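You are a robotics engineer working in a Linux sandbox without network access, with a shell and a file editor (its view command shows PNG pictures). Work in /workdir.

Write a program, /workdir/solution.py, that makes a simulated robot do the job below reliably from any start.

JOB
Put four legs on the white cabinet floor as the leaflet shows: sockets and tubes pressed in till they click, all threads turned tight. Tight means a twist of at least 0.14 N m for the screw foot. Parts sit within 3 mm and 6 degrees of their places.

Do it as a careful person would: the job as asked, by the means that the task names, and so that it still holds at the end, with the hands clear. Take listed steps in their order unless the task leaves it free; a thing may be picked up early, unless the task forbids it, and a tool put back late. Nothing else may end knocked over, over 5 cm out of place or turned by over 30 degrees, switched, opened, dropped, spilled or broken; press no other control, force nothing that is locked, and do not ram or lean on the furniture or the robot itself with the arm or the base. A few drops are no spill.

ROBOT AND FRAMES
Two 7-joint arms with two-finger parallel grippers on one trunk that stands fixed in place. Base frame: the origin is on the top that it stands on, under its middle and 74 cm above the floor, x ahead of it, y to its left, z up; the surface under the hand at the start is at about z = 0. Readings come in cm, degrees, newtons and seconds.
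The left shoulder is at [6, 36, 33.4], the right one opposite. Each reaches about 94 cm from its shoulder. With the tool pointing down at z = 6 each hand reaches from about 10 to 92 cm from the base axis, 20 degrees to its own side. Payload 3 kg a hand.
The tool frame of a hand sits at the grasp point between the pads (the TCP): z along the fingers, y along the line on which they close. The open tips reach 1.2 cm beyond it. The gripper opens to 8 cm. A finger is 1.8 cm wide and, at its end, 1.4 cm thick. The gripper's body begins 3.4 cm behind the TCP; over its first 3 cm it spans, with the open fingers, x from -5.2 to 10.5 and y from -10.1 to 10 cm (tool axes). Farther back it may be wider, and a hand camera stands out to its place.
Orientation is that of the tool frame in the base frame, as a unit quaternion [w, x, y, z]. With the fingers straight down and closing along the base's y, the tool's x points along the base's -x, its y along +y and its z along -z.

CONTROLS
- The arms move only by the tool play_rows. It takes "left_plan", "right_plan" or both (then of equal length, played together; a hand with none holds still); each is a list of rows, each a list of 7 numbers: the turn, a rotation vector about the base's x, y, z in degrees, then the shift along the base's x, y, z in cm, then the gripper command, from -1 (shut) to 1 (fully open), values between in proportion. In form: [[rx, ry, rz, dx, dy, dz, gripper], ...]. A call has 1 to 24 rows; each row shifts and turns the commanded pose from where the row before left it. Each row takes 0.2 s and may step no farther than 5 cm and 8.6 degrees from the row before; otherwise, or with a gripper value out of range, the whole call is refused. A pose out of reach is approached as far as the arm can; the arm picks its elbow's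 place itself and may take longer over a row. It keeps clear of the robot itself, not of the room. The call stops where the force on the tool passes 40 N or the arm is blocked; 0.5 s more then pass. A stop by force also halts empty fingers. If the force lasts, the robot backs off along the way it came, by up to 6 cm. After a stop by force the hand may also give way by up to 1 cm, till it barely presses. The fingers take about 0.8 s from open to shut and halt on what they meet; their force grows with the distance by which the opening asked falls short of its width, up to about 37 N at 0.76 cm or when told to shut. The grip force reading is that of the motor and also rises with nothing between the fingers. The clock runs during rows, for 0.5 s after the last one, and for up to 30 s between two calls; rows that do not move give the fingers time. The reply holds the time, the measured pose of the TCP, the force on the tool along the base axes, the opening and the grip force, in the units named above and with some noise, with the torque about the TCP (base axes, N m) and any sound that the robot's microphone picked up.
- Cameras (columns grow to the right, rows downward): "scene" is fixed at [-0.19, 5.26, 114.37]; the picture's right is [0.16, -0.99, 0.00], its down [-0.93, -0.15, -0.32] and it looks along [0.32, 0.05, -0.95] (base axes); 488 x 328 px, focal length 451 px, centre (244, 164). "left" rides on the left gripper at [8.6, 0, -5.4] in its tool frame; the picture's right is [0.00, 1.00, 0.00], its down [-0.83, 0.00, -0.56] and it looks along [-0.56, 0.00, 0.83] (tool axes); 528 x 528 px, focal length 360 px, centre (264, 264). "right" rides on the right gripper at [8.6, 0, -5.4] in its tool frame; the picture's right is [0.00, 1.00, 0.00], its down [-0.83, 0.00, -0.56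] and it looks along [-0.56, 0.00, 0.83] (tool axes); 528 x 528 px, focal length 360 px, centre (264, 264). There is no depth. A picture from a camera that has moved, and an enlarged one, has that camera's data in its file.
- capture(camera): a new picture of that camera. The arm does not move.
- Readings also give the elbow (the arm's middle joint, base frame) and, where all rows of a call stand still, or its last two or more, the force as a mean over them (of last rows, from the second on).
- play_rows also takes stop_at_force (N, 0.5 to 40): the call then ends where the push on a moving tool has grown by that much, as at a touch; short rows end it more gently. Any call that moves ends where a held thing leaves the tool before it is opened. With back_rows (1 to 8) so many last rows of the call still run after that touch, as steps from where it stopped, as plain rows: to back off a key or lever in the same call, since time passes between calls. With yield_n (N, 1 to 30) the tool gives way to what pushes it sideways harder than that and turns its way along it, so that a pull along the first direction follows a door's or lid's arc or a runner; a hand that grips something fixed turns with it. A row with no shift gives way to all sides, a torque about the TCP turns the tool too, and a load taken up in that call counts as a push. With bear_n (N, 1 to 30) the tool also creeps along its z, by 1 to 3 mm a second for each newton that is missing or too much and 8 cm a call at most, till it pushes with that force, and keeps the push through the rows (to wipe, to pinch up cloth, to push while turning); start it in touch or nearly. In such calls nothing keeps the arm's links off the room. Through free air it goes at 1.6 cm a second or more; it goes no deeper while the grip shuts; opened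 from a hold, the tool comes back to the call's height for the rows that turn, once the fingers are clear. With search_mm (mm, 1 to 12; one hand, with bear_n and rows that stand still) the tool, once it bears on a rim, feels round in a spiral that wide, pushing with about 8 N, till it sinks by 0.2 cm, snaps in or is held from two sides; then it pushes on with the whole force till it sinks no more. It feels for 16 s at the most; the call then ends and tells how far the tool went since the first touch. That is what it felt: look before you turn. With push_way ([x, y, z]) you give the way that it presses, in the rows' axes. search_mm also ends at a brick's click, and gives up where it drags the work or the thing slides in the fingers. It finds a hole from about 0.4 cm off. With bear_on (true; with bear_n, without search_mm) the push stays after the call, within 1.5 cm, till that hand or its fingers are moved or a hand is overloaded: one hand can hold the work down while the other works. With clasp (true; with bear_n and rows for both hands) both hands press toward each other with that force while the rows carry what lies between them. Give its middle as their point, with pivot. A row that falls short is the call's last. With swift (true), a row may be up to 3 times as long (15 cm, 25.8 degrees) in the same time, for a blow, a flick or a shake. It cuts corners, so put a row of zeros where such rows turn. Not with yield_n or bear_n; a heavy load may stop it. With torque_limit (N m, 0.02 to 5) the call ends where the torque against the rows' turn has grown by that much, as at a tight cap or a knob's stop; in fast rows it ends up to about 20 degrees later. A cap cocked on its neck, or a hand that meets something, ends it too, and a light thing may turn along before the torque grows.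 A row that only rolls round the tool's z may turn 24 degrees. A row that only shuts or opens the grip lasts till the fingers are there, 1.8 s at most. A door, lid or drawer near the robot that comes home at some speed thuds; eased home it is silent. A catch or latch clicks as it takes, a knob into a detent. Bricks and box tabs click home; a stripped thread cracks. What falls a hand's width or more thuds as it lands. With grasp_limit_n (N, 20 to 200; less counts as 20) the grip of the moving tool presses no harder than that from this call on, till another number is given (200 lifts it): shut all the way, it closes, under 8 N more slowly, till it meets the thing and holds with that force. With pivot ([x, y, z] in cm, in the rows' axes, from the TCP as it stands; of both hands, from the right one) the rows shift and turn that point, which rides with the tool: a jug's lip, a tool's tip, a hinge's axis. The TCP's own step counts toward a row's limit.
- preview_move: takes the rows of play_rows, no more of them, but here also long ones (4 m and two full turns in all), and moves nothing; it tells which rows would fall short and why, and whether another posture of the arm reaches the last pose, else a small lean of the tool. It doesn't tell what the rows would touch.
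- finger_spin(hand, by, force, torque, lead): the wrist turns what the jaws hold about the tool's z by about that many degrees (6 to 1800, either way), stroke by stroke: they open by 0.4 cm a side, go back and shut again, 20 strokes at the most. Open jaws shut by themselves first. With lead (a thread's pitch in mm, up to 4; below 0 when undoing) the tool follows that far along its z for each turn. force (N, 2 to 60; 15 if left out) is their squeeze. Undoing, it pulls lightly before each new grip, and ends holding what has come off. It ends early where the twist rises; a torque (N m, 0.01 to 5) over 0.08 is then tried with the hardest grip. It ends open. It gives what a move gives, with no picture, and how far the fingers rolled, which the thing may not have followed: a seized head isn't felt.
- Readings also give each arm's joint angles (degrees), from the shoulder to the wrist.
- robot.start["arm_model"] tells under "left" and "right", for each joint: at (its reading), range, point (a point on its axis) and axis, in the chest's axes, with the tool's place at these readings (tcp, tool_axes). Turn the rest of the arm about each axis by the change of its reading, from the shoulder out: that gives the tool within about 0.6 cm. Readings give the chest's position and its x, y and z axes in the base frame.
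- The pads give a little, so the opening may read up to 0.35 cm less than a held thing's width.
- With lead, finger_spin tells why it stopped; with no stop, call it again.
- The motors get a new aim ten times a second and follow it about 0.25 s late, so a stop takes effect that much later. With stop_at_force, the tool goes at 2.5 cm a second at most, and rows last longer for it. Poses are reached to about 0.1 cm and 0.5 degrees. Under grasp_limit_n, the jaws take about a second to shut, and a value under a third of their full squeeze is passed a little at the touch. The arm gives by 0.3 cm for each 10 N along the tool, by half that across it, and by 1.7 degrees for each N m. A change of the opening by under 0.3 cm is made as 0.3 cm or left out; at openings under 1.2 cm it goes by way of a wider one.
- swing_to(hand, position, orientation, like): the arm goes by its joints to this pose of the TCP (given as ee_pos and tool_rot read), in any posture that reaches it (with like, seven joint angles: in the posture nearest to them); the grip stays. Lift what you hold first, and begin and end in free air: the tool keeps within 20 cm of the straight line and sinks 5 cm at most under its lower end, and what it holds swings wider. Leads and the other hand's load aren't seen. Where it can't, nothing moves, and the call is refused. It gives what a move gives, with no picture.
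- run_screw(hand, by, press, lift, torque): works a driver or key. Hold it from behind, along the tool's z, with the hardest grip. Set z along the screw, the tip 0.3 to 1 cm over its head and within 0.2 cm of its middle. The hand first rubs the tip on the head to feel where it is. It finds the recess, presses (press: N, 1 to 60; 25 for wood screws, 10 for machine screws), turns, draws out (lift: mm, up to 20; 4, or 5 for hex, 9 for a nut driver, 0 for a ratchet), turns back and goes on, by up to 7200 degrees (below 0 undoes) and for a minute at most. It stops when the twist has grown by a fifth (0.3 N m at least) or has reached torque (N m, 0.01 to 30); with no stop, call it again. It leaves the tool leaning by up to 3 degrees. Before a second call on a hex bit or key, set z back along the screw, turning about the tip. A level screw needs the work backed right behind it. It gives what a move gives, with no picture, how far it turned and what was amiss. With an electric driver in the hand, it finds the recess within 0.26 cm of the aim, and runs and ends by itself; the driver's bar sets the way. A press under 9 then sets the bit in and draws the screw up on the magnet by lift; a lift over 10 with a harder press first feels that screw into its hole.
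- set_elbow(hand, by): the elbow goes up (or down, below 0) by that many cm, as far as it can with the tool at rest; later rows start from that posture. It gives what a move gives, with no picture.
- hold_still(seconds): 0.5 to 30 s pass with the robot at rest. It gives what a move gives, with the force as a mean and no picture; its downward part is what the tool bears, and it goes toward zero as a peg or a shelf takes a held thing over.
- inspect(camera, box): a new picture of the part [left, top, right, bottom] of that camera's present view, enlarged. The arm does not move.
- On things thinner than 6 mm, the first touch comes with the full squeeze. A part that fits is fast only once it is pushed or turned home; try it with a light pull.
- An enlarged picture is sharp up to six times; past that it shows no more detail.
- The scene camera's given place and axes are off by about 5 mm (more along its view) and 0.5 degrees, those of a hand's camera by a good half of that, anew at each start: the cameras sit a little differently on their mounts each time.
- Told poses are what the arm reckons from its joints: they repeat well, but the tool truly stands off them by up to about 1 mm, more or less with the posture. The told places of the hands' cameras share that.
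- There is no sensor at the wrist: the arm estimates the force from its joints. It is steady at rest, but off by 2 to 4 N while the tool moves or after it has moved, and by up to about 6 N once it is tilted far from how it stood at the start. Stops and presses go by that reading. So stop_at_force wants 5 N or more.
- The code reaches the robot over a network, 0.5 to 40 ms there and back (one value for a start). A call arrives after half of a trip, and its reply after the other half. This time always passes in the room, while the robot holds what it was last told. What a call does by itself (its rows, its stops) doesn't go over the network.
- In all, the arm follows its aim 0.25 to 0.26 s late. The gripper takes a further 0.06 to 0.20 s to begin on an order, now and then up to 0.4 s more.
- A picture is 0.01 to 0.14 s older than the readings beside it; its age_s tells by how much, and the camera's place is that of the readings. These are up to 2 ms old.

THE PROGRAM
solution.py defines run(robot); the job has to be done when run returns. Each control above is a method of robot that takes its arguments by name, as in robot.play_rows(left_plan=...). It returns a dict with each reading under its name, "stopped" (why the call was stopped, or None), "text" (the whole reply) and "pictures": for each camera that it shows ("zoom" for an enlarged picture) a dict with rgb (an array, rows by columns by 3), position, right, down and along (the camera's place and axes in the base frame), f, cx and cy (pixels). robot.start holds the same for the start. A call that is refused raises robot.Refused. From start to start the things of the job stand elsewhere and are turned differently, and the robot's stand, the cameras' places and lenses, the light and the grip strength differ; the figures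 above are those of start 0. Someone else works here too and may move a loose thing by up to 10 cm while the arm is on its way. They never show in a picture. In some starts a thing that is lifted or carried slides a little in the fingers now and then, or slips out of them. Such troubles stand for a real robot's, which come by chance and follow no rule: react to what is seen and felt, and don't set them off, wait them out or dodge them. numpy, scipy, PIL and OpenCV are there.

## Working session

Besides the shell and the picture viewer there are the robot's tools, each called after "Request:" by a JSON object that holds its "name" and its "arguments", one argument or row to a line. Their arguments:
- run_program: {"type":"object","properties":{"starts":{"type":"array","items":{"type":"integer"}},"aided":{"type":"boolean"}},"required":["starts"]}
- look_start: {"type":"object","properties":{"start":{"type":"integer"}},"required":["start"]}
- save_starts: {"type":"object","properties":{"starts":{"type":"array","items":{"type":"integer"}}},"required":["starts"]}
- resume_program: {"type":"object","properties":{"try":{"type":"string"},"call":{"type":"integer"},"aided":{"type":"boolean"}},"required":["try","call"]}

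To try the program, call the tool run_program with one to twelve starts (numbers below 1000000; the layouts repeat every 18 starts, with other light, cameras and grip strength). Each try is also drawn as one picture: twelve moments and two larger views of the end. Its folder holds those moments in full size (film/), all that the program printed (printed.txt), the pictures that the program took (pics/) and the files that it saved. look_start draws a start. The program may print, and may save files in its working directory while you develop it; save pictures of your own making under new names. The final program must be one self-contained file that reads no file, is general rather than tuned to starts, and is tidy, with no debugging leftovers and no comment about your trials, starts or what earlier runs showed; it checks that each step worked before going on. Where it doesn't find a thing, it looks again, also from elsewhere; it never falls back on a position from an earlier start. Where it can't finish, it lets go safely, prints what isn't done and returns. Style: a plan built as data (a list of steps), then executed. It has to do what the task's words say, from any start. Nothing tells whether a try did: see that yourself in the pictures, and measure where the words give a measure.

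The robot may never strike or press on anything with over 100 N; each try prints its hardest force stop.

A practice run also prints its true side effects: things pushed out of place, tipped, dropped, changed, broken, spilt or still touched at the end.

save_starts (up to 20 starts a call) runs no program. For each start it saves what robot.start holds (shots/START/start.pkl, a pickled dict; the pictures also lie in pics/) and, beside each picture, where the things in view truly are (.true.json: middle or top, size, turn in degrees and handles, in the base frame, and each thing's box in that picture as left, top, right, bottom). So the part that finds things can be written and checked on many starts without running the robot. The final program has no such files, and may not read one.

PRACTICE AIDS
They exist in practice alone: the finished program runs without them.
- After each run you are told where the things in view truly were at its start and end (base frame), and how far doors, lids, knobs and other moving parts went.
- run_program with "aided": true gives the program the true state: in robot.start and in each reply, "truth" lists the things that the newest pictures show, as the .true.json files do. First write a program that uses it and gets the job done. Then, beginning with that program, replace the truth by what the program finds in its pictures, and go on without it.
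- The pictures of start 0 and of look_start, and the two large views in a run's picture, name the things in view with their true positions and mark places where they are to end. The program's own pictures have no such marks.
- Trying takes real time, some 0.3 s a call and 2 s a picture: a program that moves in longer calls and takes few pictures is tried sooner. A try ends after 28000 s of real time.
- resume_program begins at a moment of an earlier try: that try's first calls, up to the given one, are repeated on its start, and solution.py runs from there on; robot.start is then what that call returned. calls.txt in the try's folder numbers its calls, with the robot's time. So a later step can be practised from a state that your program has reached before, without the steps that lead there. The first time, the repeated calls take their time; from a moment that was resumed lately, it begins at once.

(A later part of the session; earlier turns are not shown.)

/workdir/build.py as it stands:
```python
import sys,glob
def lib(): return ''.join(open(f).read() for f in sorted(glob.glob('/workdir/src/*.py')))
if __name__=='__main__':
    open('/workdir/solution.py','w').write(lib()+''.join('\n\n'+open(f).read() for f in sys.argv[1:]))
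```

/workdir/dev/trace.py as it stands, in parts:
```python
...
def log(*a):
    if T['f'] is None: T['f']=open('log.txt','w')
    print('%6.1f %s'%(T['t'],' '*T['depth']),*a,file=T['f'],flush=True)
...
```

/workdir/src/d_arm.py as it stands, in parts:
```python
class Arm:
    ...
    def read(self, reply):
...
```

Request:
{"name": "run_program", "arguments": {
  "starts": [281,263,317,335,236,164,122,191],
  "aided": true
}}

```text
start 281: the program ran to its end; ended at 1761 s after 836 calls; force stops 0; side effects: none; picture: runs/068_start281/film.png
truly, at the start (base frame, cm): leg socket middle [28.0, 26.5, 3.8], turned -90.0 degrees; leg socket middle [28.0, 37.0, 3.8], turned -90.0 degrees; leg socket middle [36.0, -41.7, 2.8], turned 42.0 degrees; leg socket middle [24.3, -35.5, 3.8], turned -143.0 degrees; leg tube middle [38.0, 26.5, 5.6], turned -90.0 degrees; leg tube middle [27.2, 45.3, 3.2], turned -170.0 degrees; leg tube middle [19.6, -20.2, 3.2], turned 116.0 degrees; leg tube middle [50.3, -48.2, 1.7], turned 107.0 degrees; screw foot middle [47.8, 32.9, 3.8], turned -146.0 degrees; screw foot middle [47.3, 54.7, 2.3], turned 173.0 degrees; screw foot middle [49.9, -26.9, 3.8], turned 22.0 degrees; screw foot middle [42.1, -30.8, 3.8], turned 93.0 degrees; leg leaflet middle [65.1, 2.4, 13.3], turned -89.0 degrees; cabinet floor middle [33.7, 2.0, 2.4], turned -90.0 degrees; leg kit board middle [35.5, 2.0, 1.8], turned -90.0 degrees
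truly, at the end (base frame, cm): leg socket middle [41.2, -9.5, 4.3], turned -90.0 degrees; leg socket middle [26.2, 13.5, 4.3], turned -90.0 degrees; leg socket middle [41.2, 13.5, 4.3], turned 90.0 degrees; leg socket middle [26.2, -9.5, 4.3], turned 90.0 degrees; leg tube middle [41.2, -9.5, 8.3], turned -60.0 degrees; leg tube middle [26.2, 13.5, 8.3], turned -42.0 degrees; leg tube middle [26.2, -9.5, 8.3], turned 105.0 degrees; leg tube middle [41.2, 13.5, 8.3], turned 99.0 degrees; screw foot middle [41.2, 13.5, 11.7], turned 138.0 degrees; screw foot middle [26.2, -9.5, 11.7], turned 161.0 degrees; screw foot middle [41.2, -9.5, 11.7], turned 22.0 degrees; screw foot middle [26.2, 13.5, 11.7], turned -171.0 degrees
Setback in "press in the near right tube": a tube no longer lies where it was seen.
All four legs are fitted and tight.

start 263: the program ran to its end; ended at 1947 s after 957 calls; force stops 1, the hardest at 43 N; side effects: none; picture: runs/068_start263/film.png
truly, at the start (base frame, cm): leg socket middle [28.0, 26.5, 3.8], turned -90.0 degrees; leg socket middle [28.0, 37.0, 3.8], turned -90.0 degrees; leg socket middle [36.0, -41.7, 2.8], turned 42.0 degrees; leg socket middle [24.3, -35.5, 3.8], turned -143.0 degrees; leg tube middle [38.0, 26.5, 5.6], turned -90.0 degrees; leg tube middle [27.2, 45.3, 3.2], turned -170.0 degrees; leg tube middle [19.6, -20.2, 3.2], turned 116.0 degrees; screw foot middle [47.8, 32.9, 3.8], turned -146.0 degrees; screw foot middle [47.3, 54.7, 2.3], turned 173.0 degrees; screw foot middle [49.9, -26.9, 3.8], turned 22.0 degrees; screw foot middle [42.1, -30.8, 3.8], turned 93.0 degrees; leg leaflet middle [65.1, 2.4, 13.3], turned -89.0 degrees; leg kit board middle [35.5, 2.0, 1.8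], turned -90.0 degrees; cabinet floor middle [33.7, 2.0, 2.4], turned -90.0 degrees
truly, at the end (base frame, cm): leg socket middle [41.2, -9.5, 4.3], turned -90.0 degrees; leg socket middle [26.2, 13.5, 4.3], turned -90.0 degrees; leg socket middle [41.2, 13.5, 4.3], turned 90.0 degrees; leg socket middle [26.2, -9.5, 4.3], turned 90.0 degrees; leg tube middle [41.2, -9.5, 8.3], turned -60.0 degrees; leg tube middle [26.2, 13.5, 8.3], turned -29.0 degrees; leg tube middle [26.2, -9.5, 8.3], turned -119.0 degrees; leg tube middle [41.2, 13.5, 8.3], turned 47.0 degrees; screw foot middle [41.2, -9.5, 11.7], turned 155.0 degrees; screw foot middle [26.2, -9.5, 11.7], turned 135.0 degrees; screw foot middle [26.2, 13.5, 11.7], turned 6.0 degrees; screw foot middle [41.2, 13.5, 11.7], turned 64.0 degrees
Setback in "press in the far left tube": the tube slipped out of the fingers.
Setback in "screw in the far right foot": the foot slipped out of the fingers.
All four legs are fitted and tight.

start 317: the program ran to its end; ended at 1797 s after 878 calls; force stops 1, the hardest at 40 N; side effects: none; picture: runs/068_start317/film.png
truly, at the start (base frame, cm): leg socket middle [28.0, 26.5, 3.8], turned -90.0 degrees; leg socket middle [28.0, 37.0, 3.8], turned -90.0 degrees; leg socket middle [36.0, -41.7, 2.8], turned 42.0 degrees; leg socket middle [24.3, -35.5, 3.8], turned -143.0 degrees; leg tube middle [38.0, 26.5, 5.6], turned -90.0 degrees; leg tube middle [27.2, 45.3, 3.2], turned -170.0 degrees; leg tube middle [19.6, -20.2, 3.2], turned 116.0 degrees; leg tube middle [50.3, -48.2, 1.7], turned 107.0 degrees; screw foot middle [47.8, 32.9, 3.8], turned -146.0 degrees; screw foot middle [47.3, 54.7, 2.3], turned 173.0 degrees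; screw foot middle [49.9, -26.9, 3.8], turned 22.0 degrees; screw foot middle [42.1, -30.8, 3.8], turned 93.0 degrees; leg leaflet middle [65.1, 2.4, 13.3], turned -89.0 degrees; leg kit board middle [35.5, 2.0, 1.8], turned -90.0 degrees; cabinet floor middle [33.7, 2.0, 2.4], turned -90.0 degrees
truly, at the end (base frame, cm): leg socket middle [41.2, -9.5, 4.3], turned -90.0 degrees; leg socket middle [26.2, 13.5, 4.3], turned -90.0 degrees; leg socket middle [41.2, 13.5, 4.3], turned 90.0 degrees; leg socket middle [26.2, -9.5, 4.3], turned 90.0 degrees; leg tube middle [41.2, -9.5, 8.3], turned -59.0 degrees; leg tube middle [26.2, 13.5, 8.3], turned -14.0 degrees; leg tube middle [26.2, -9.5, 8.3], turned -60.0 degrees; leg tube middle [41.2, 13.5, 8.3], turned 98.0 degrees; screw foot middle [26.2, 13.5, 11.7], turned -158.0 degrees; screw foot middle [26.2, -9.5, 11.7], turned 131.0 degrees; screw foot middle [41.2, -9.5, 11.7], turned 7.0 degrees; screw foot middle [41.2, 13.5, 11.7], turned -143.0 degrees
Setback in "press in the far right socket": the socket slipped out of the fingers.
All four legs are fitted and tight.

start 335: the program ran to its end; ended at 2076 s after 1028 calls; force stops 1, the hardest at 44 N; side effects: none; picture: runs/068_start335/film.png
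truly, at the start (base frame, cm): leg socket middle [28.0, 26.5, 3.8], turned -90.0 degrees; leg socket middle [28.0, 37.0, 3.8], turned -90.0 degrees; leg socket middle [36.0, -41.7, 2.8], turned 42.0 degrees; leg socket middle [24.3, -35.5, 3.8], turned -143.0 degrees; leg tube middle [38.0, 26.5, 5.6], turned -90.0 degrees; leg tube middle [27.2, 45.3, 3.2], turned -170.0 degrees; leg tube middle [19.6, -20.2, 3.2], turned 116.0 degrees; screw foot middle [47.8, 32.9, 3.8], turned -146.0 degrees; screw foot middle [47.3, 54.7, 2.3], turned 173.0 degrees; screw foot middle [49.9, -26.9, 3.8], turned 22.0 degrees; screw foot middle [42.1, -30.8, 3.8], turned 93.0 degrees; leg leaflet middle [65.1, 2.4, 13.3], turned -89.0 degrees; cabinet floor middle [33.7, 2.0, 2.4], turned -90.0 degrees; leg kit board middle [35.5, 2.0, 1.8], turned -90.0 degrees
truly, at the end (base frame, cm): leg socket middle [41.2, -9.5, 4.3], turned -90.0 degrees; leg socket middle [26.2, 13.5, 4.3], turned -90.0 degrees; leg socket middle [41.2, 13.5, 4.3], turned 90.0 degrees; leg socket middle [26.2, -9.5, 4.3], turned 90.0 degrees; leg tube middle [41.2, -9.5, 8.3], turned -61.0 degrees; leg tube middle [26.2, 13.5, 8.3], turned -45.0 degrees; leg tube middle [26.2, -9.5, 8.3], turned 30.0 degrees; leg tube middle [41.2, 13.5, 8.3], turned 102.0 degrees; screw foot middle [26.2, 13.5, 11.7], turned -85.0 degrees; screw foot middle [26.2, -9.5, 11.7], turned 101.0 degrees; screw foot middle [41.2, -9.5, 11.7], turned 37.0 degrees; screw foot middle [41.2, 13.5, 11.7], turned -162.0 degrees
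Setback in "press in the near left tube": the tube slipped out of the fingers.
Setback in "press in the near right tube": the fingers did not close on the tube as planned.
Setback in "screw in the near left foot": the foot slipped out of the fingers.
All four legs are fitted and tight.

start 236: the program ran to its end; ended at 1758 s after 858 calls; force stops 0; side effects: none; picture: runs/068_start236/film.png
truly, at the start (base frame, cm): leg socket middle [23.0, 26.5, 3.8], turned -90.0 degrees; leg socket middle [25.6, 44.5, 3.6], turned -88.0 degrees; leg socket middle [24.9, -44.0, 2.0], turned -74.0 degrees; leg socket middle [26.3, -30.7, 3.8], turned 33.0 degrees; leg tube middle [34.9, 30.7, 3.2], turned -144.0 degrees; leg tube middle [16.7, 49.4, 1.7], turned 49.0 degrees; leg tube middle [2.1, -22.6, 1.7], turned -162.0 degrees; leg tube middle [37.8, -30.7, 3.2], turned 157.0 degrees; screw foot middle [41.7, 26.5, 3.8], turned -90.0 degrees; screw foot middle [46.0, 34.0, 3.8], turned -25.0 degrees; screw foot middle [41.7, -22.5, 3.8], turned -90.0 degrees; screw foot middle [49.4, -40.1, 1.9], turned 55.0 degrees; leg leaflet middle [60.7, 0.2, 13.3], turned -92.0 degrees
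truly, at the end (base frame, cm): leg socket middle [36.2, 13.5, 4.3], turned -90.0 degrees; leg socket middle [21.2, 13.5, 4.3], turned -90.0 degrees; leg socket middle [21.2, -9.5, 4.3], turned -90.0 degrees; leg socket middle [36.2, -9.5, 4.3], turned 90.0 degrees; leg tube middle [21.2, 13.5, 8.3], turned -150.0 degrees; leg tube middle [36.2, 13.5, 8.3], turned -86.0 degrees; screw foot middle [36.2, 13.5, 11.7], turned -103.0 degrees; screw foot middle [21.2, 13.5, 11.7], turned -100.0 degrees; screw foot middle [36.2, -9.5, 11.7], turned -60.0 degrees; screw foot middle [21.2, -9.5, 11.7], turned -101.0 degrees
Setback in "press in the near right tube": the tube slipped out of the fingers.
All four legs are fitted and tight.

start 164: the program ran to its end; ended at 1715 s after 841 calls; force stops 0; side effects: none; picture: runs/068_start164/film.png
truly, at the start (base frame, cm): leg socket middle [23.0, 26.5, 3.8], turned -90.0 degrees; leg socket middle [25.6, 44.5, 3.6], turned -88.0 degrees; leg socket middle [24.9, -44.0, 2.0], turned -74.0 degrees; leg socket middle [26.3, -30.7, 3.8], turned 33.0 degrees; leg tube middle [34.9, 30.7, 3.2], turned -144.0 degrees; leg tube middle [16.7, 49.4, 1.7], turned 49.0 degrees; leg tube middle [2.1, -22.6, 1.7], turned -162.0 degrees; leg tube middle [37.8, -30.7, 3.2], turned 157.0 degrees; screw foot middle [41.7, 26.5, 3.8], turned -90.0 degrees; screw foot middle [46.0, 34.0, 3.8], turned -25.0 degrees; screw foot middle [41.7, -22.5, 3.8], turned -90.0 degrees; screw foot middle [49.4, -40.1, 1.9], turned 55.0 degrees; leg leaflet middle [60.7, 0.2, 13.3], turned -92.0 degrees; cabinet floor middle [28.7, 2.0, 2.4], turned -90.0 degrees; leg kit board middle [30.5, 2.0, 1.8], turned -90.0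 degrees
truly, at the end (base frame, cm): leg socket middle [36.2, 13.5, 4.3], turned -90.0 degrees; leg socket middle [21.2, 13.5, 4.3], turned -90.0 degrees; leg socket middle [21.2, -9.5, 4.3], turned -90.0 degrees; leg socket middle [36.2, -9.5, 4.3], turned 90.0 degrees; leg tube middle [36.2, 13.5, 8.3], turned -166.0 degrees; leg tube middle [21.2, 13.5, 8.3], turned -76.0 degrees; screw foot middle [36.2, 13.5, 11.7], turned -102.0 degrees; screw foot middle [21.2, -9.5, 11.7], turned 11.0 degrees; screw foot middle [36.2, -9.5, 11.7], turned -75.0 degrees; screw foot middle [21.2, 13.5, 11.7], turned -174.0 degrees
Setback in "screw in the near left foot": a foot no longer lies where it was seen.
All four legs are fitted and tight.

start 122: the program ran to its end; ended at 1469 s after 669 calls; force stops 0; side effects: none; picture: runs/068_start122/film.png
truly, at the start (base frame, cm): leg socket middle [28.0, 36.5, 3.8], turned -90.0 degrees; leg socket middle [40.5, 55.4, 2.8], turned 54.0 degrees; leg socket middle [35.0, -32.2, 2.8], turned -25.0 degrees; leg socket middle [19.5, -23.4, 3.6], turned -7.0 degrees; leg tube middle [38.0, 36.5, 5.6], turned -90.0 degrees; leg tube middle [27.9, 68.6, 1.7], turned 71.0 degrees; leg tube middle [38.0, -12.5, 5.6], turned -90.0 degrees; leg tube middle [51.2, -27.8, 3.2], turned -54.0 degrees; screw foot middle [46.7, 36.5, 3.8], turned -90.0 degrees; screw foot middle [50.6, 51.4, 3.8], turned -4.0 degrees; screw foot middle [47.6, -15.7, 3.8], turned 58.0 degrees; screw foot middle [43.8, -33.6, 1.9], turned -179.0 degrees; leg leaflet middle [65.4, 12.8, 13.3], turned -93.0 degrees; cabinet floor middle [33.7, 12.0, 2.4], turned -90.0 degrees; leg kit board middle [35.5, 12.0, 1.8],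 turned -90.0 degrees
truly, at the end (base frame, cm): leg socket middle [26.2, 23.5, 4.3], turned -90.0 degrees; leg socket middle [41.2, 0.5, 4.3], turned -90.0 degrees; leg socket middle [41.2, 23.5, 4.3], turned -90.0 degrees; leg socket middle [26.2, 0.5, 4.3], turned -90.0 degrees; leg tube middle [41.2, 23.5, 8.3], turned -121.0 degrees; leg tube middle [26.2, 0.5, 8.3], turned 15.0 degrees; leg tube middle [41.2, 0.5, 8.3], turned -60.0 degrees; leg tube middle [26.2, 23.5, 8.3], turned -74.0 degrees; screw foot middle [26.2, 0.5, 11.7], turned 180.0 degrees; screw foot middle [41.2, 23.5, 11.7], turned -2.0 degrees; screw foot middle [41.2, 0.5, 11.7], turned 88.0 degrees; screw foot middle [26.2, 23.5, 11.7], turned -32.0 degrees
All four legs are fitted and tight.

start 191: the program ran to its end; ended at 2119 s after 1102 calls; force stops 2, the hardest at 46 N; side effects: none; picture: runs/068_start191/film.png
truly, at the start (base frame, cm): leg socket middle [28.0, 26.5, 3.8], turned -90.0 degrees; leg socket middle [28.0, 37.0, 3.8], turned -90.0 degrees; leg socket middle [36.0, -41.7, 2.8], turned 42.0 degrees; leg socket middle [24.3, -35.5, 3.8], turned -143.0 degrees; leg tube middle [38.0, 26.5, 5.6], turned -90.0 degrees; leg tube middle [27.2, 45.3, 3.2], turned -170.0 degrees; leg tube middle [19.6, -20.2, 3.2], turned 116.0 degrees; leg tube middle [50.3, -48.2, 1.7], turned 107.0 degrees; screw foot middle [47.8, 32.9, 3.8], turned -146.0 degrees; screw foot middle [47.3, 54.7, 2.3], turned 173.0 degrees; screw foot middle [49.9, -26.9, 3.8], turned 22.0 degrees; screw foot middle [42.1, -30.8, 3.8], turned 93.0 degrees; leg leaflet middle [65.1, 2.4, 13.3], turned -89.0 degrees; cabinet floor middle [33.7, 2.0, 2.4], turned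 -90.0 degrees; leg kit board middle [35.5, 2.0, 1.8], turned -90.0 degrees
truly, at the end (base frame, cm): leg socket middle [41.2, -9.5, 4.3], turned -90.0 degrees; leg socket middle [41.2, 13.5, 4.3], turned -90.0 degrees; leg socket middle [26.2, 13.5, 4.3], turned 90.0 degrees; leg socket middle [26.2, -9.5, 4.3], turned 90.0 degrees; leg tube middle [41.2, -9.5, 8.3], turned -60.0 degrees; leg tube middle [26.2, 13.5, 8.3], turned -45.0 degrees; leg tube middle [26.2, -9.5, 8.3], turned -75.0 degrees; leg tube middle [41.2, 13.5, 8.3], turned 102.0 degrees; screw foot middle [41.2, -9.5, 11.7], turned -160.0 degrees; screw foot middle [26.2, -9.5, 11.7], turned 133.0 degrees; screw foot middle [41.2, 13.5, 11.7], turned 30.0 degrees; screw foot middle [26.2, 13.5, 11.7], turned -44.0 degrees
Setback in "press in the far left socket": the socket slipped out of the fingers.
Setback in "press in the far right tube": the tube slipped out of the fingers.
Setback in "press in the near right tube": the tube slipped out of the fingers.
Setback in "screw in the near left foot": the fingers did not close on the foot as planned.
All four legs are fitted and tight.
```

```bash
cd /workdir; for r in runs/068_*; do echo "== $r"; grep -n "left the tool\|SETBACK\|SLID\|passed its limit\|SHORT\|OFF POSTURE\|SHOVE c\|Traceback" $r/log.txt | cut -c1-215; done
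```

```text
== runs/068_start122
169: 809.4     look_at_load -> SLID v78 moved 0.92 hold [0.58 0.   2.62] axis [-0.25 -0.   -0.97] q0.70 err [0.07 0.04 0.06] tilt 0.5/1 (0.6s cpu)
== runs/068_start164
90: 386.6    look_at_load -> SLID v48 moved 4.40 hold [-2.45  0.    3.46] axis [ 0.66 -0.04 -0.75] q0.93 err [-0.16  0.01  0.06] tilt 55.5/55 (0.6s cpu)
137: 554.7    next_grasp -> left tube [16.77 49.15  1.93] t91 q0.49 SHOVE c13.1 by [6.76 1.81 0.  ] from [-1.59 -3.02  1.65] (5.8s cpu)
140: 578.9   shove left tube [16.82 49.31  1.66] t90 q0.55 SHOVE c13.0 by [6.76 1.81 0.  ] from [-1.51 -2.99  1.73]
211:1179.0     SETBACK in recognise : a foot no longer lies where it was seen view 113 call 611
== runs/068_start191
34: 147.5    . play_r [40] [41.28 -9.4   7.62] F [ 2.1  1.4 -0.8] o2.30 ['heard: snap', 'stopped in row 15 (right hand): the force on the tool passed its limit']
41: 175.9    . play_r [20] [ 36.16 -42.08   9.49] F [-1.1  0.9  1.2] o0.64 ['stopped in row 4 (right hand): the held thing left the tool']
42: 177.4    SETBACK in pick_up : the socket slipped out of the fingers view 28 call 121
104: 444.0    . play_r [20] [37.96 26.46 13.24] F [ 1.5  1.4 -1.4] o0.00 ['stopped in row 4 (right hand): the held thing left the tool']
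105: 445.6    SETBACK in pick_up : the tube slipped out of the fingers view 64 call 300
162: 694.7    next_grasp -> left tube [ 2.73 -6.28  2.01] t91 q0.74 SHOVE c13.1 by [-1.81 -6.76  0.  ] from [3.85 4.72 0.86] (4.0s cpu)
165: 730.8   shove left tube [ 2.7  -6.33  1.67] t90 q0.82 SHOVE c13.9 by [-1.81 -6.76  0.  ] from [3.86 4.52 1.84]
167: 736.3    SHORT shove left [-0.31  0.2  -0.44] [ 30.  36.  43. 137.   7.  51.  38.]
181: 865.9    look_at_load -> SLID v124 moved 5.43 hold [-0.89  0.    3.48] axis [ 0.31  0.   -0.95] q0.88 err [-0.04 -0.    0.05] tilt 47.7/47 (0.6s cpu)
186: 884.3     look_at_load -> SLID v125 moved 0.56 hold [-1.14  0.    3.93] axis [ 0.33 -0.   -0.95] q0.86 err [-0.02  0.06 -0.  ] tilt 0.8/0 (0.5s cpu)
195: 919.0    . play_r [20] [ 59.86 -40.06  13.33] F [-0.7  2.3 -0.7] o0.00 ['stopped in row 4 (right hand): the held thing left the tool']
196: 920.5    SETBACK in pick_up : the tube slipped out of the fingers view 128 call 591
276:1533.1    . play_r [] [ 42.19 -30.25   6.56] F [ 3.1 -0.7 -1.3] o1.47 ['stopped in row 1 (right hand): the force on the tool passed its limit ']
278:1537.8    SETBACK in pick_up : the fingers did not close on the foot as planned view 177 call 849
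== runs/068_start236
119: 512.5    look_at_load -> SLID v59 moved 4.52 hold [-2.54  0.    3.6 ] axis [ 0.66 -0.01 -0.75] q0.83 err [-0.06 -0.08  0.  ] tilt 55.8/55 (0.6s cpu)
139: 577.3    next_grasp -> left tube [16.97 49.43  1.67] t90 q0.54 SHOVE c13.0 by [6.76 1.81 0.  ] from [-1.51 -2.99  1.73] (5.4s cpu)
142: 603.7   shove left tube [16.77 49.46  1.67] t90 q0.66 SHOVE c12.9 by [6.76 1.81 0.  ] from [-1.54 -2.99  1.73]
159: 733.9     SETBACK in carry : the tube slipped out of the fingers view 90 call 449
== runs/068_start263
91: 379.2    . play_r [20] [ 47.29 -49.24   7.11] F [-0.3  1.8  1.1] o1.66 ['stopped in row 3 (right hand): the held thing left the tool']
92: 380.7    SETBACK in pick_up : the tube slipped out of the fingers view 46 call 236
130: 566.2    . play_r [40] [41.36 13.41 13.63] F [ 1.2  1.4 -0.8] o1.43 ['heard: snap', 'stopped in row 17 (left hand): the force on the tool passed its limit ']
139: 612.4    look_at_load -> SLID v81 moved 0.12 hold [-0.96  0.    1.2 ] axis [ 0.85 -0.   -0.53] q0.56 err [ 0.03 -0.05 -0.14] tilt 1.2/1 (0.6s cpu)
146: 628.3    next_grasp -> left tube [ 3.17 -6.16  2.07] t93 q0.56 SHOVE c12.6 by [-1.81 -6.76  0.  ] from [3.83 4.64 1.55] (4.4s cpu)
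149: 664.1   shove left tube [ 2.91 -5.98  1.67] t90 q0.55 SHOVE c13.7 by [-1.81 -6.76  0.  ] from [3.88 4.52 1.89]
151: 669.5    SHORT shove left [-0.29  0.18 -0.33] [ 28.  36.  44. 137.   4.  51.  40.]
165: 822.4    look_at_load -> SLID v106 moved 5.15 hold [-1.33  0.    3.54] axis [ 0.33  0.01 -0.95] q0.77 err [-0.01 -0.01  0.04] tilt 49.1/48 (0.6s cpu)
192: 931.7    . play_r [20] [ 49.97 -26.93  12.57] F [ 0.4  0.9 -1.1] o1.38 ['stopped in row 4 (right hand): the held thing left the tool']
193: 933.2    SETBACK in pick_up : the foot slipped out of the fingers view 115 call 559
230:1243.4     look_at_load -> SLID v147 moved 0.36 hold [-0.28  0.    1.68] axis [ 0.17 -0.02 -0.99] q0.76 err [ 0.12 -0.12  0.  ] tilt 5.5/5 (0.6s cpu)
== runs/068_start281
113: 473.1    SHORT push_in right [ 0.05 -0.05 -0.55] [ -6.  46.  56. 137. 113.  38.  -3.]
115: 478.0    SHORT draw_back right [-0.16  0.03  0.76] [-16.  38.  58. 145. 106.  42.   2.]
119: 494.4     SETBACK in recognise : a tube no longer lies where it was seen view 57 call 297
129: 556.7    next_grasp -> left tube [ 2.92 -6.08  2.09] t91 q0.64 SHOVE c13.0 by [-1.81 -6.76  0.  ] from [3.85 4.7  0.9 ] (4.1s cpu)
132: 610.1   shove left tube [ 2.71 -6.28  1.68] t90 q0.57 SHOVE c13.6 by [-1.81 -6.76  0.  ] from [3.87 4.55 1.79]
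134: 615.3    SHORT shove left [-0.32  0.17 -0.4 ] [ 29.  36.  43. 137.   6.  51.  38.]
== runs/068_start317
22: 108.5    . play_r [20] [28.1  26.59  9.98] F [-0.8  0.2  0.8] o0.64 ['stopped in row 3 (right hand): the held thing left the tool']
23: 110.0    SETBACK in pick_up : the socket slipped out of the fingers view 21 call 78
70: 313.6    . play_r [40] [41.25 13.55  7.65] F [-0.5 -0.1  1. ] o2.31 ['heard: snap', 'stopped in row 15 (left hand): the force on the tool passed its limit ']
145: 601.8    next_grasp -> left tube [ 2.8  -6.21  1.85] t91 q0.60 SHOVE c13.0 by [-1.81 -6.76  0.  ] from [3.85 4.72 0.86] (4.1s cpu)
148: 637.3   shove left tube [ 2.77 -6.03  1.68] t90 q0.73 SHOVE c13.9 by [-1.81 -6.76  0.  ] from [3.87 4.51 1.89]
150: 642.4    SHORT shove left [-0.26  0.23 -0.44] [ 29.  35.  44. 138.   6.  50.  39.]
164: 793.2    SHORT pick_up right [ 0.17 -0.43 -0.01] [-143.   56.  -80.  160. -128.  -12.   40.]
165: 794.2    look_at_load -> SLID v103 moved 3.97 hold [0.05 0.   2.03] axis [-0.17 -0.   -0.98] q0.67 err [-0.06 -0.01  0.14] tilt 54.9/55 (0.6s cpu)
== runs/068_start335
90: 370.2    . play_r [40] [41.23 -9.35 13.64] F [1.7 2.2 1.5] o1.41 ['heard: snap', 'stopped in row 15 (right hand): the force on the tool passed its limit']
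114: 461.6     SETBACK in carry : the tube slipped out of the fingers view 55 call 283
139: 596.6    next_grasp -> left tube [ 3.08 -6.29  1.9 ] t89 q0.74 SHOVE c12.5 by [-1.81 -6.76  0.  ] from [3.83 4.63 1.7 ] (4.1s cpu)
142: 634.4   shove left tube [ 2.93 -6.26  1.7 ] t91 q0.64 SHOVE c13.4 by [-1.81 -6.76  0.  ] from [3.88 4.48 1.96]
157: 796.6    SETBACK in pick_up : the fingers did not close on the tube as planned view 102 call 475
172: 965.8    SHORT pick_up right [ 0.33 -0.33  0.05] [-143.   49.  -80.  162. -133.   -3.   38.]
173: 966.8    look_at_load -> SLID v124 moved 5.68 hold [-0.15  0.    2.05] axis [ 0.22 -0.   -0.98] q0.90 err [ 0.1   0.11 -0.01] tilt 32.9/34 (0.4s cpu)
246:1491.0     SETBACK in carry : the foot slipped out of the fingers view 153 call 769
```

```bash
cd /workdir && python - <<'E'
import glob,re
n=0; worst=[]
for f in sorted(glob.glob('runs/068_*/log.txt')):
    L=open(f).read().splitlines()
    for i,l in enumerate(L):
        if 'pick_up ->' in l and 'look_at_load' in L[i-1]:
            n+=1; print(f[9:17],L[i-1][8:200].strip())
print(n)
E
```

```text
start122 look_at_load -> v52 moved 0.04 hold [-3.01  0.    1.08] axis [ 0.97  0.   -0.26] q0.90 err [-0.1  -0.05  0.06] tilt 89.7/90 (0.6s cpu)
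start122 look_at_load -> v58 moved 0.10 hold [3.1  0.   1.66] axis [0.97 0.   0.24] q0.91 err [-0.04  0.    0.07] tilt 90.5/90 (0.5s cpu)
start164 look_at_load -> v42 moved 0.09 hold [-3.16  0.    0.26] axis [ 1. -0. -0.] q0.90 err [-0.03  0.02  0.03] tilt 89.2/90 (0.6s cpu)
start164 look_at_load -> SLID v48 moved 4.40 hold [-2.45  0.    3.46] axis [ 0.66 -0.04 -0.75] q0.93 err [-0.16  0.01  0.06] tilt 55.5/55 (0.6s cpu)
start164 look_at_load -> v58 moved 0.07 hold [-3.25  0.    0.28] axis [-1. -0.  0.] q0.96 err [-0.03 -0.03 -0.08] tilt 91.3/90 (0.1s cpu)
start191 look_at_load -> v91 moved 0.04 hold [2.69 0.   1.85] axis [-0.87 -0.   -0.49] q0.93 err [-0.12  0.03  0.03] tilt 90.3/90 (0.1s cpu)
start191 look_at_load -> v97 moved 0.11 hold [-3.09  0.    1.63] axis [ 0.97 -0.   -0.25] q0.84 err [-0.08  0.11 -0.01] tilt 89.3/89 (0.7s cpu)
start191 look_at_load -> SLID v124 moved 5.43 hold [-0.89  0.    3.48] axis [ 0.31  0.   -0.95] q0.88 err [-0.04 -0.    0.05] tilt 47.7/47 (0.6s cpu)
start191 look_at_load -> v152 moved 0.14 hold [-2.8   0.    1.89] axis [ 0.87 -0.   -0.5 ] q0.71 err [ 0.04  0.04 -0.01] tilt 89.6/90 (0.4s cpu)
start236 look_at_load -> v42 moved 0.08 hold [-3.14  0.    0.35] axis [ 1.  0. -0.] q0.82 err [ 0.1  -0.09 -0.02] tilt 88.4/90 (0.5s cpu)
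start236 look_at_load -> v48 moved 0.05 hold [-3.23  0.    0.29] axis [-1. -0. -0.] q0.98 err [-0.04 -0.07 -0.06] tilt 90.5/90 (0.1s cpu)
start236 look_at_load -> v53 moved 0.14 hold [-1.86  0.    1.32] axis [ 0.87  0.   -0.5 ] q0.85 err [-0.04  0.06  0.05] tilt 90.7/90 (0.6s cpu)
start236 look_at_load -> SLID v59 moved 4.52 hold [-2.54  0.    3.6 ] axis [ 0.66 -0.01 -0.75] q0.83 err [-0.06 -0.08  0.  ] tilt 55.8/55 (0.6s cpu)
start236 look_at_load -> v90 moved 0.09 hold [1.47 0.   1.75] axis [-0.71  0.01 -0.71] q0.91 err [ 0.06 -0.   -0.05] tilt 89.6/90 (0.1s cpu)
start263 look_at_load -> v72 moved 0.13 hold [-3.1  0.   1.1] axis [ 0.96 -0.   -0.27] q0.78 err [ 0.18  0.06 -0.05] tilt 89.5/90 (0.6s cpu)
start263 look_at_load -> SLID v106 moved 5.15 hold [-1.33  0.    3.54] axis [ 0.33  0.01 -0.95] q0.77 err [-0.01 -0.01  0.04] tilt 49.1/48 (0.6s cpu)
start281 look_at_load -> v47 moved 0.12 hold [-1.81  0.    1.38] axis [ 0.86  0.   -0.51] q1.01 err [-0.03  0.06 -0.02] tilt 89.8/90 (0.1s cpu)
start281 look_at_load -> v53 moved 0.03 hold [-3.01  0.    1.62] axis [ 0.97 -0.   -0.26] q0.67 err [-0.03  0.15  0.02] tilt 89.2/89 (0.6s cpu)
start281 look_at_load -> v100 moved 0.07 hold [-1.72  0.    1.37] axis [ 0.87 -0.   -0.5 ] q0.91 err [ 0.01  0.   -0.03] tilt 90.2/90 (0.6s cpu)
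start317 look_at_load -> v70 moved 0.09 hold [2.71 0.   1.8 ] axis [-0.87  0.01 -0.49] q0.92 err [ 0.07 -0.03  0.04] tilt 90.7/90 (0.1s cpu)
start317 look_at_load -> v76 moved 0.16 hold [-2.81  0.    1.89] axis [ 0.86 -0.   -0.51] q0.76 err [-0.07  0.04  0.04] tilt 88.7/89 (0.6s cpu)
start317 look_at_load -> SLID v103 moved 3.97 hold [0.05 0.   2.03] axis [-0.17 -0.   -0.98] q0.67 err [-0.06 -0.01  0.14] tilt 54.9/55 (0.6s cpu)
start335 look_at_load -> v49 moved 0.07 hold [-1.76  0.    1.28] axis [ 0.86  0.   -0.51] q0.57 err [ 0.1  -0.02 -0.01] tilt 89.4/90 (0.1s cpu)
start335 look_at_load -> v55 moved 0.10 hold [2.74 0.   2.4 ] axis [-0.87  0.01 -0.5 ] q0.89 err [ 0.06 -0.02 -0.06] tilt 89.6/89 (0.2s cpu)
start335 look_at_load -> SLID v124 moved 5.68 hold [-0.15  0.    2.05] axis [ 0.22 -0.   -0.98] q0.90 err [ 0.1   0.11 -0.01] tilt 32.9/34 (0.4s cpu)
25
```

```bash
cd /workdir && sed -n 262,300p runs/068_start191/log.txt | cut -c1-230; grep -h "play_r \[\] .*passed its limit" runs/0[3-6]*/log.txt | cut -c1-200
```

```text
1346.4   put_in -> (False, 'foot [41.25 13.56 12.92] t0 q0.65') (1.8s cpu)
1346.4   screw_tight 
1355.2    check_in_place -> ([171], 'foot [41.24 13.54 13.04] t2 q0.86', array([0.02, 1.32, 1.66]), 'err [0.04 0.04 0.14] tilt 1.7/0') (0.0s cpu)
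1402.2    spin left [ 26.  -1.   6. 153.   0.  28. -13.] 14.23 ['fingers rolled: 540.0']
1409.6    check_in_place -> ([172], 'foot [41.24 13.55 12.59] t2 q0.92', array([0.01, 0.87, 2.39]), 'err [0.04 0.05 0.09] tilt 2.4/0') (0.0s cpu)
1454.6    spin left [ 26.  -0.   7. 153.   0.  27. -13.] 13.89 ['fingers rolled: 540.0']
1462.0    check_in_place -> ([173], 'foot [41.25 13.58 12.13] t3 q0.94', array([0.02, 0.41, 2.68]), 'err [0.05 0.08 0.13] tilt 2.7/0') (0.0s cpu)
1505.0    spin left [ 28.   0.   5. 153.   1.  27. -29.] 13.6 ['fingers rolled: 354.0']
1510.3    check_in_place -> ([174], 'foot [41.2  13.56 11.83] t3 q0.89', array([0.05, 0.11, 2.71]), 'err [0.   0.06 0.13] tilt 2.7/0') (0.0s cpu)
1510.3  fit_part ======== foot [-7.5 11.5  0. ] call 832
1510.3    next_grasp -> right foot [ 42.12 -30.87   3.68] t1 q0.62 fit c1.2 w5.1 z1.5 s0.0 p15 slant16 o7.3 (1.0s cpu)
1520.7    recognise -> (np.True_, [175, 176], 'foot [ 41.97 -30.91   3.72] t3 q0.60', 'err [-0.13 -0.11 -0.08] tilt 2.8/0', 'last 0.54') (0.3s cpu)
1526.3    recognise -> (np.True_, [175, 176, 177], 'foot [ 42.01 -30.9    3.73] t2 q0.63', 'err [-0.09 -0.1  -0.07] tilt 2.5/0', 'last 0.72') (0.4s cpu)
1526.3   pick_up right foot [ 42.01 -30.9    3.73] t2 q0.63 fit c1.3 w5.1 z1.5 s0.0 p15 slant17 o7.3
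1533.1    . play_r [] [ 42.19 -30.25   6.56] F [ 3.1 -0.7 -1.3] o1.47 ['stopped in row 1 (right hand): the force on the tool passed its limit ']
1533.1    shut o1.47
1537.8    SETBACK in pick_up : the fingers did not close on the foot as planned view 177 call 849
1537.8  survey 
1597.3   FLOOR  q [1.26 1.26 0.53] xy 0.07 z 0.07 at [33.77  2.    3.34] tilt 0.1 legs [41.26 -9.51  3.32] [41.27 13.49  3.37] [26.27 13.5   3.36] [26.26 -9.5   3.31]
1597.3   note_parts -> views [178, 179, 180, 181, 182, 183, 184, 185, 186, 187, 188, 189, 190, 191, 192, 193, 194, 195]
            foot [47.37 54.69  2.36] t178 q0.84
            foot [ 42.64 -27.46   3.48] t66 q0.38 (4.6s cpu)
1597.3  fit_part ======== foot [-7.5 11.5  0. ] call 905
1597.3    next_grasp -> right foot [ 42.64 -27.46   3.48] t66 q0.38 fit c2.5 w5.1 z1.5 s0.0 p-30 slant36 o7.3 (0.6s cpu)
1625.1    recognise -> (np.True_, [196, 197], 'foot [ 42.6  -27.5    3.39] t65 q0.50', 'err [-0.    0.   -0.01] tilt 65.3/63', 'last 0.62') (0.2s cpu)
1633.1    recognise -> (np.True_, [196, 197, 198], 'foot [ 42.48 -27.51   3.37] t65 q0.45', 'err [-0.12 -0.01 -0.03] tilt 64.7/63', 'last 0.55') (0.3s cpu)
1633.1   pick_up right foot [ 42.48 -27.51   3.37] t65 q0.45 fit c2.6 w5.1 z1.5 s0.0 p-30 slant35 o7.3
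1640.0    shut o5.09
1643.3   pick_up -> o5.06 (0.0s cpu)
1652.1     look_at_load -> v199 moved 0.08 hold [0.7  0.   1.65] axis [-0.5   0.   -0.87] q0.77 err [-0.14  0.14  0.05] tilt 0.2/1 (0.5s cpu)
1655.3    look_at_load -> v200 moved 0.04 hold [0.73 0.   1.66] axis [-0.5   0.   -0.87] q0.75 err [-0.15  0.12  0.02] tilt 0.4/1 (0.5s cpu)
1658.3    . play_r [6] [26.32 13.37 16.26] F [-1.4  1.2  2.5] o5.06 ['stopped in row 6 (right hand): felt']
1661.4    . play_r [10, 4] [26.19 13.39 14.77] F [0.  1.  1.6] o5.06 ['the right went: [-0.16, 0.0, -1.49]', 'stopped in row 3 (right hand): it sank and bears again, or is held fro']
1663.5    . play_r [9] [26.19 13.39 14.77] F [-0.3  0.8  0.6] o5.06 ['stopped in row 4 (right hand): felt']
1664.5    look_at_load -> v201 moved 0.07 hold [0.66 0.   1.66] axis [-0.5  -0.   -0.87] q0.74 err [-0.13  0.12  0.1 ] tilt 0.2/0 (0.5s cpu)
1664.5    let go foot [26.07 13.62 13.  ] t0 q0.45 tool [26.19 13.39 14.77]
1669.3   put_in -> (False, 'foot [26.25 13.56 12.92] t0 q0.45') (2.3s cpu)
1669.3   screw_tight 
1678.8    check_in_place -> ([202], 'foot [26.21 13.52 13.08] t2 q0.89', array([0.05, 1.36, 1.84]), 'err [0.01 0.02 0.18] tilt 1.8/0') (0.0s cpu)
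1533.1    . play_r [] [ 42.19 -30.25   6.56] F [ 3.1 -0.7 -1.3] o1.47 ['stopped in row 1 (right hand): the force on the tool passed its limit ']
```

```bash
cd /workdir && python build.py && awk 'length>100' solution.py && python -m py_compile solution.py && (python -m pyflakes solution.py 2>/dev/null; true) && cp solution.py solution_069.py && cp -r src src_bak069 && md5sum solution.py && diff solution_063.py solution.py; grep -n "pickle\|truth\|log(" solution.py
```

```text
0afff0445ed96b807d1d1c062dfc6751  solution.py
1860,1861c1860,1861
< def slid_poses(kind, where, axes):
<     """Poses that a load may have slid or rolled to between the pads."""
---
> def slid_poses(kind, where, axes, pads):
>     """Poses that a load may have slid or rolled to between the pads, or swung to about them."""
1863c1863
<     slides, pivots = (0, -0.9, 0.9), (0.0, -14, 14)
---
>     slides, pivots, swings = (0, -0.9, 0.9), (0.0, -14, 14), np.outer((-1, 1), (15.0, 30, 45, 60))
1866a1867,1868
>     for along, swing in itertools.product(slides, turn(axes[:, 1], swings.ravel())):
>         yield pose(pads + swing @ (where[:3, 3] + along * axes[:, 0] - pads), swing @ where[:3, :3])
1882c1884,1885
<         rough = fits(slid_poses(part.kind, where, axes), SLID_DOUBT, (0.7,))
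---
>         pads = arm.tool[:3, 3] + PAD_MIDDLE * arm.tool[:3, 2]
>         rough = fits(slid_poses(part.kind, where, axes, pads), SLID_DOUBT, (0.7,))
1884c1887
<         if slid := rival[1] > quality + 0.15:
---
>         if slid := rival[1] > quality + 0.2:
2003a2007,2009
>     # What is held far from its middle may droop, and the way has to allow for that.
>     if length((part.middle - arm.tool[:3, 3])[:2]) > 2:
>         look_at_load(space, arm)
934:        red, green, blue = np.log(smooth + 0.045).transpose(2, 0, 1)
958:        return np.log(sample(self.colours, pixels)[..., 2] + 0.05), sample(self.telling, pixels)
```

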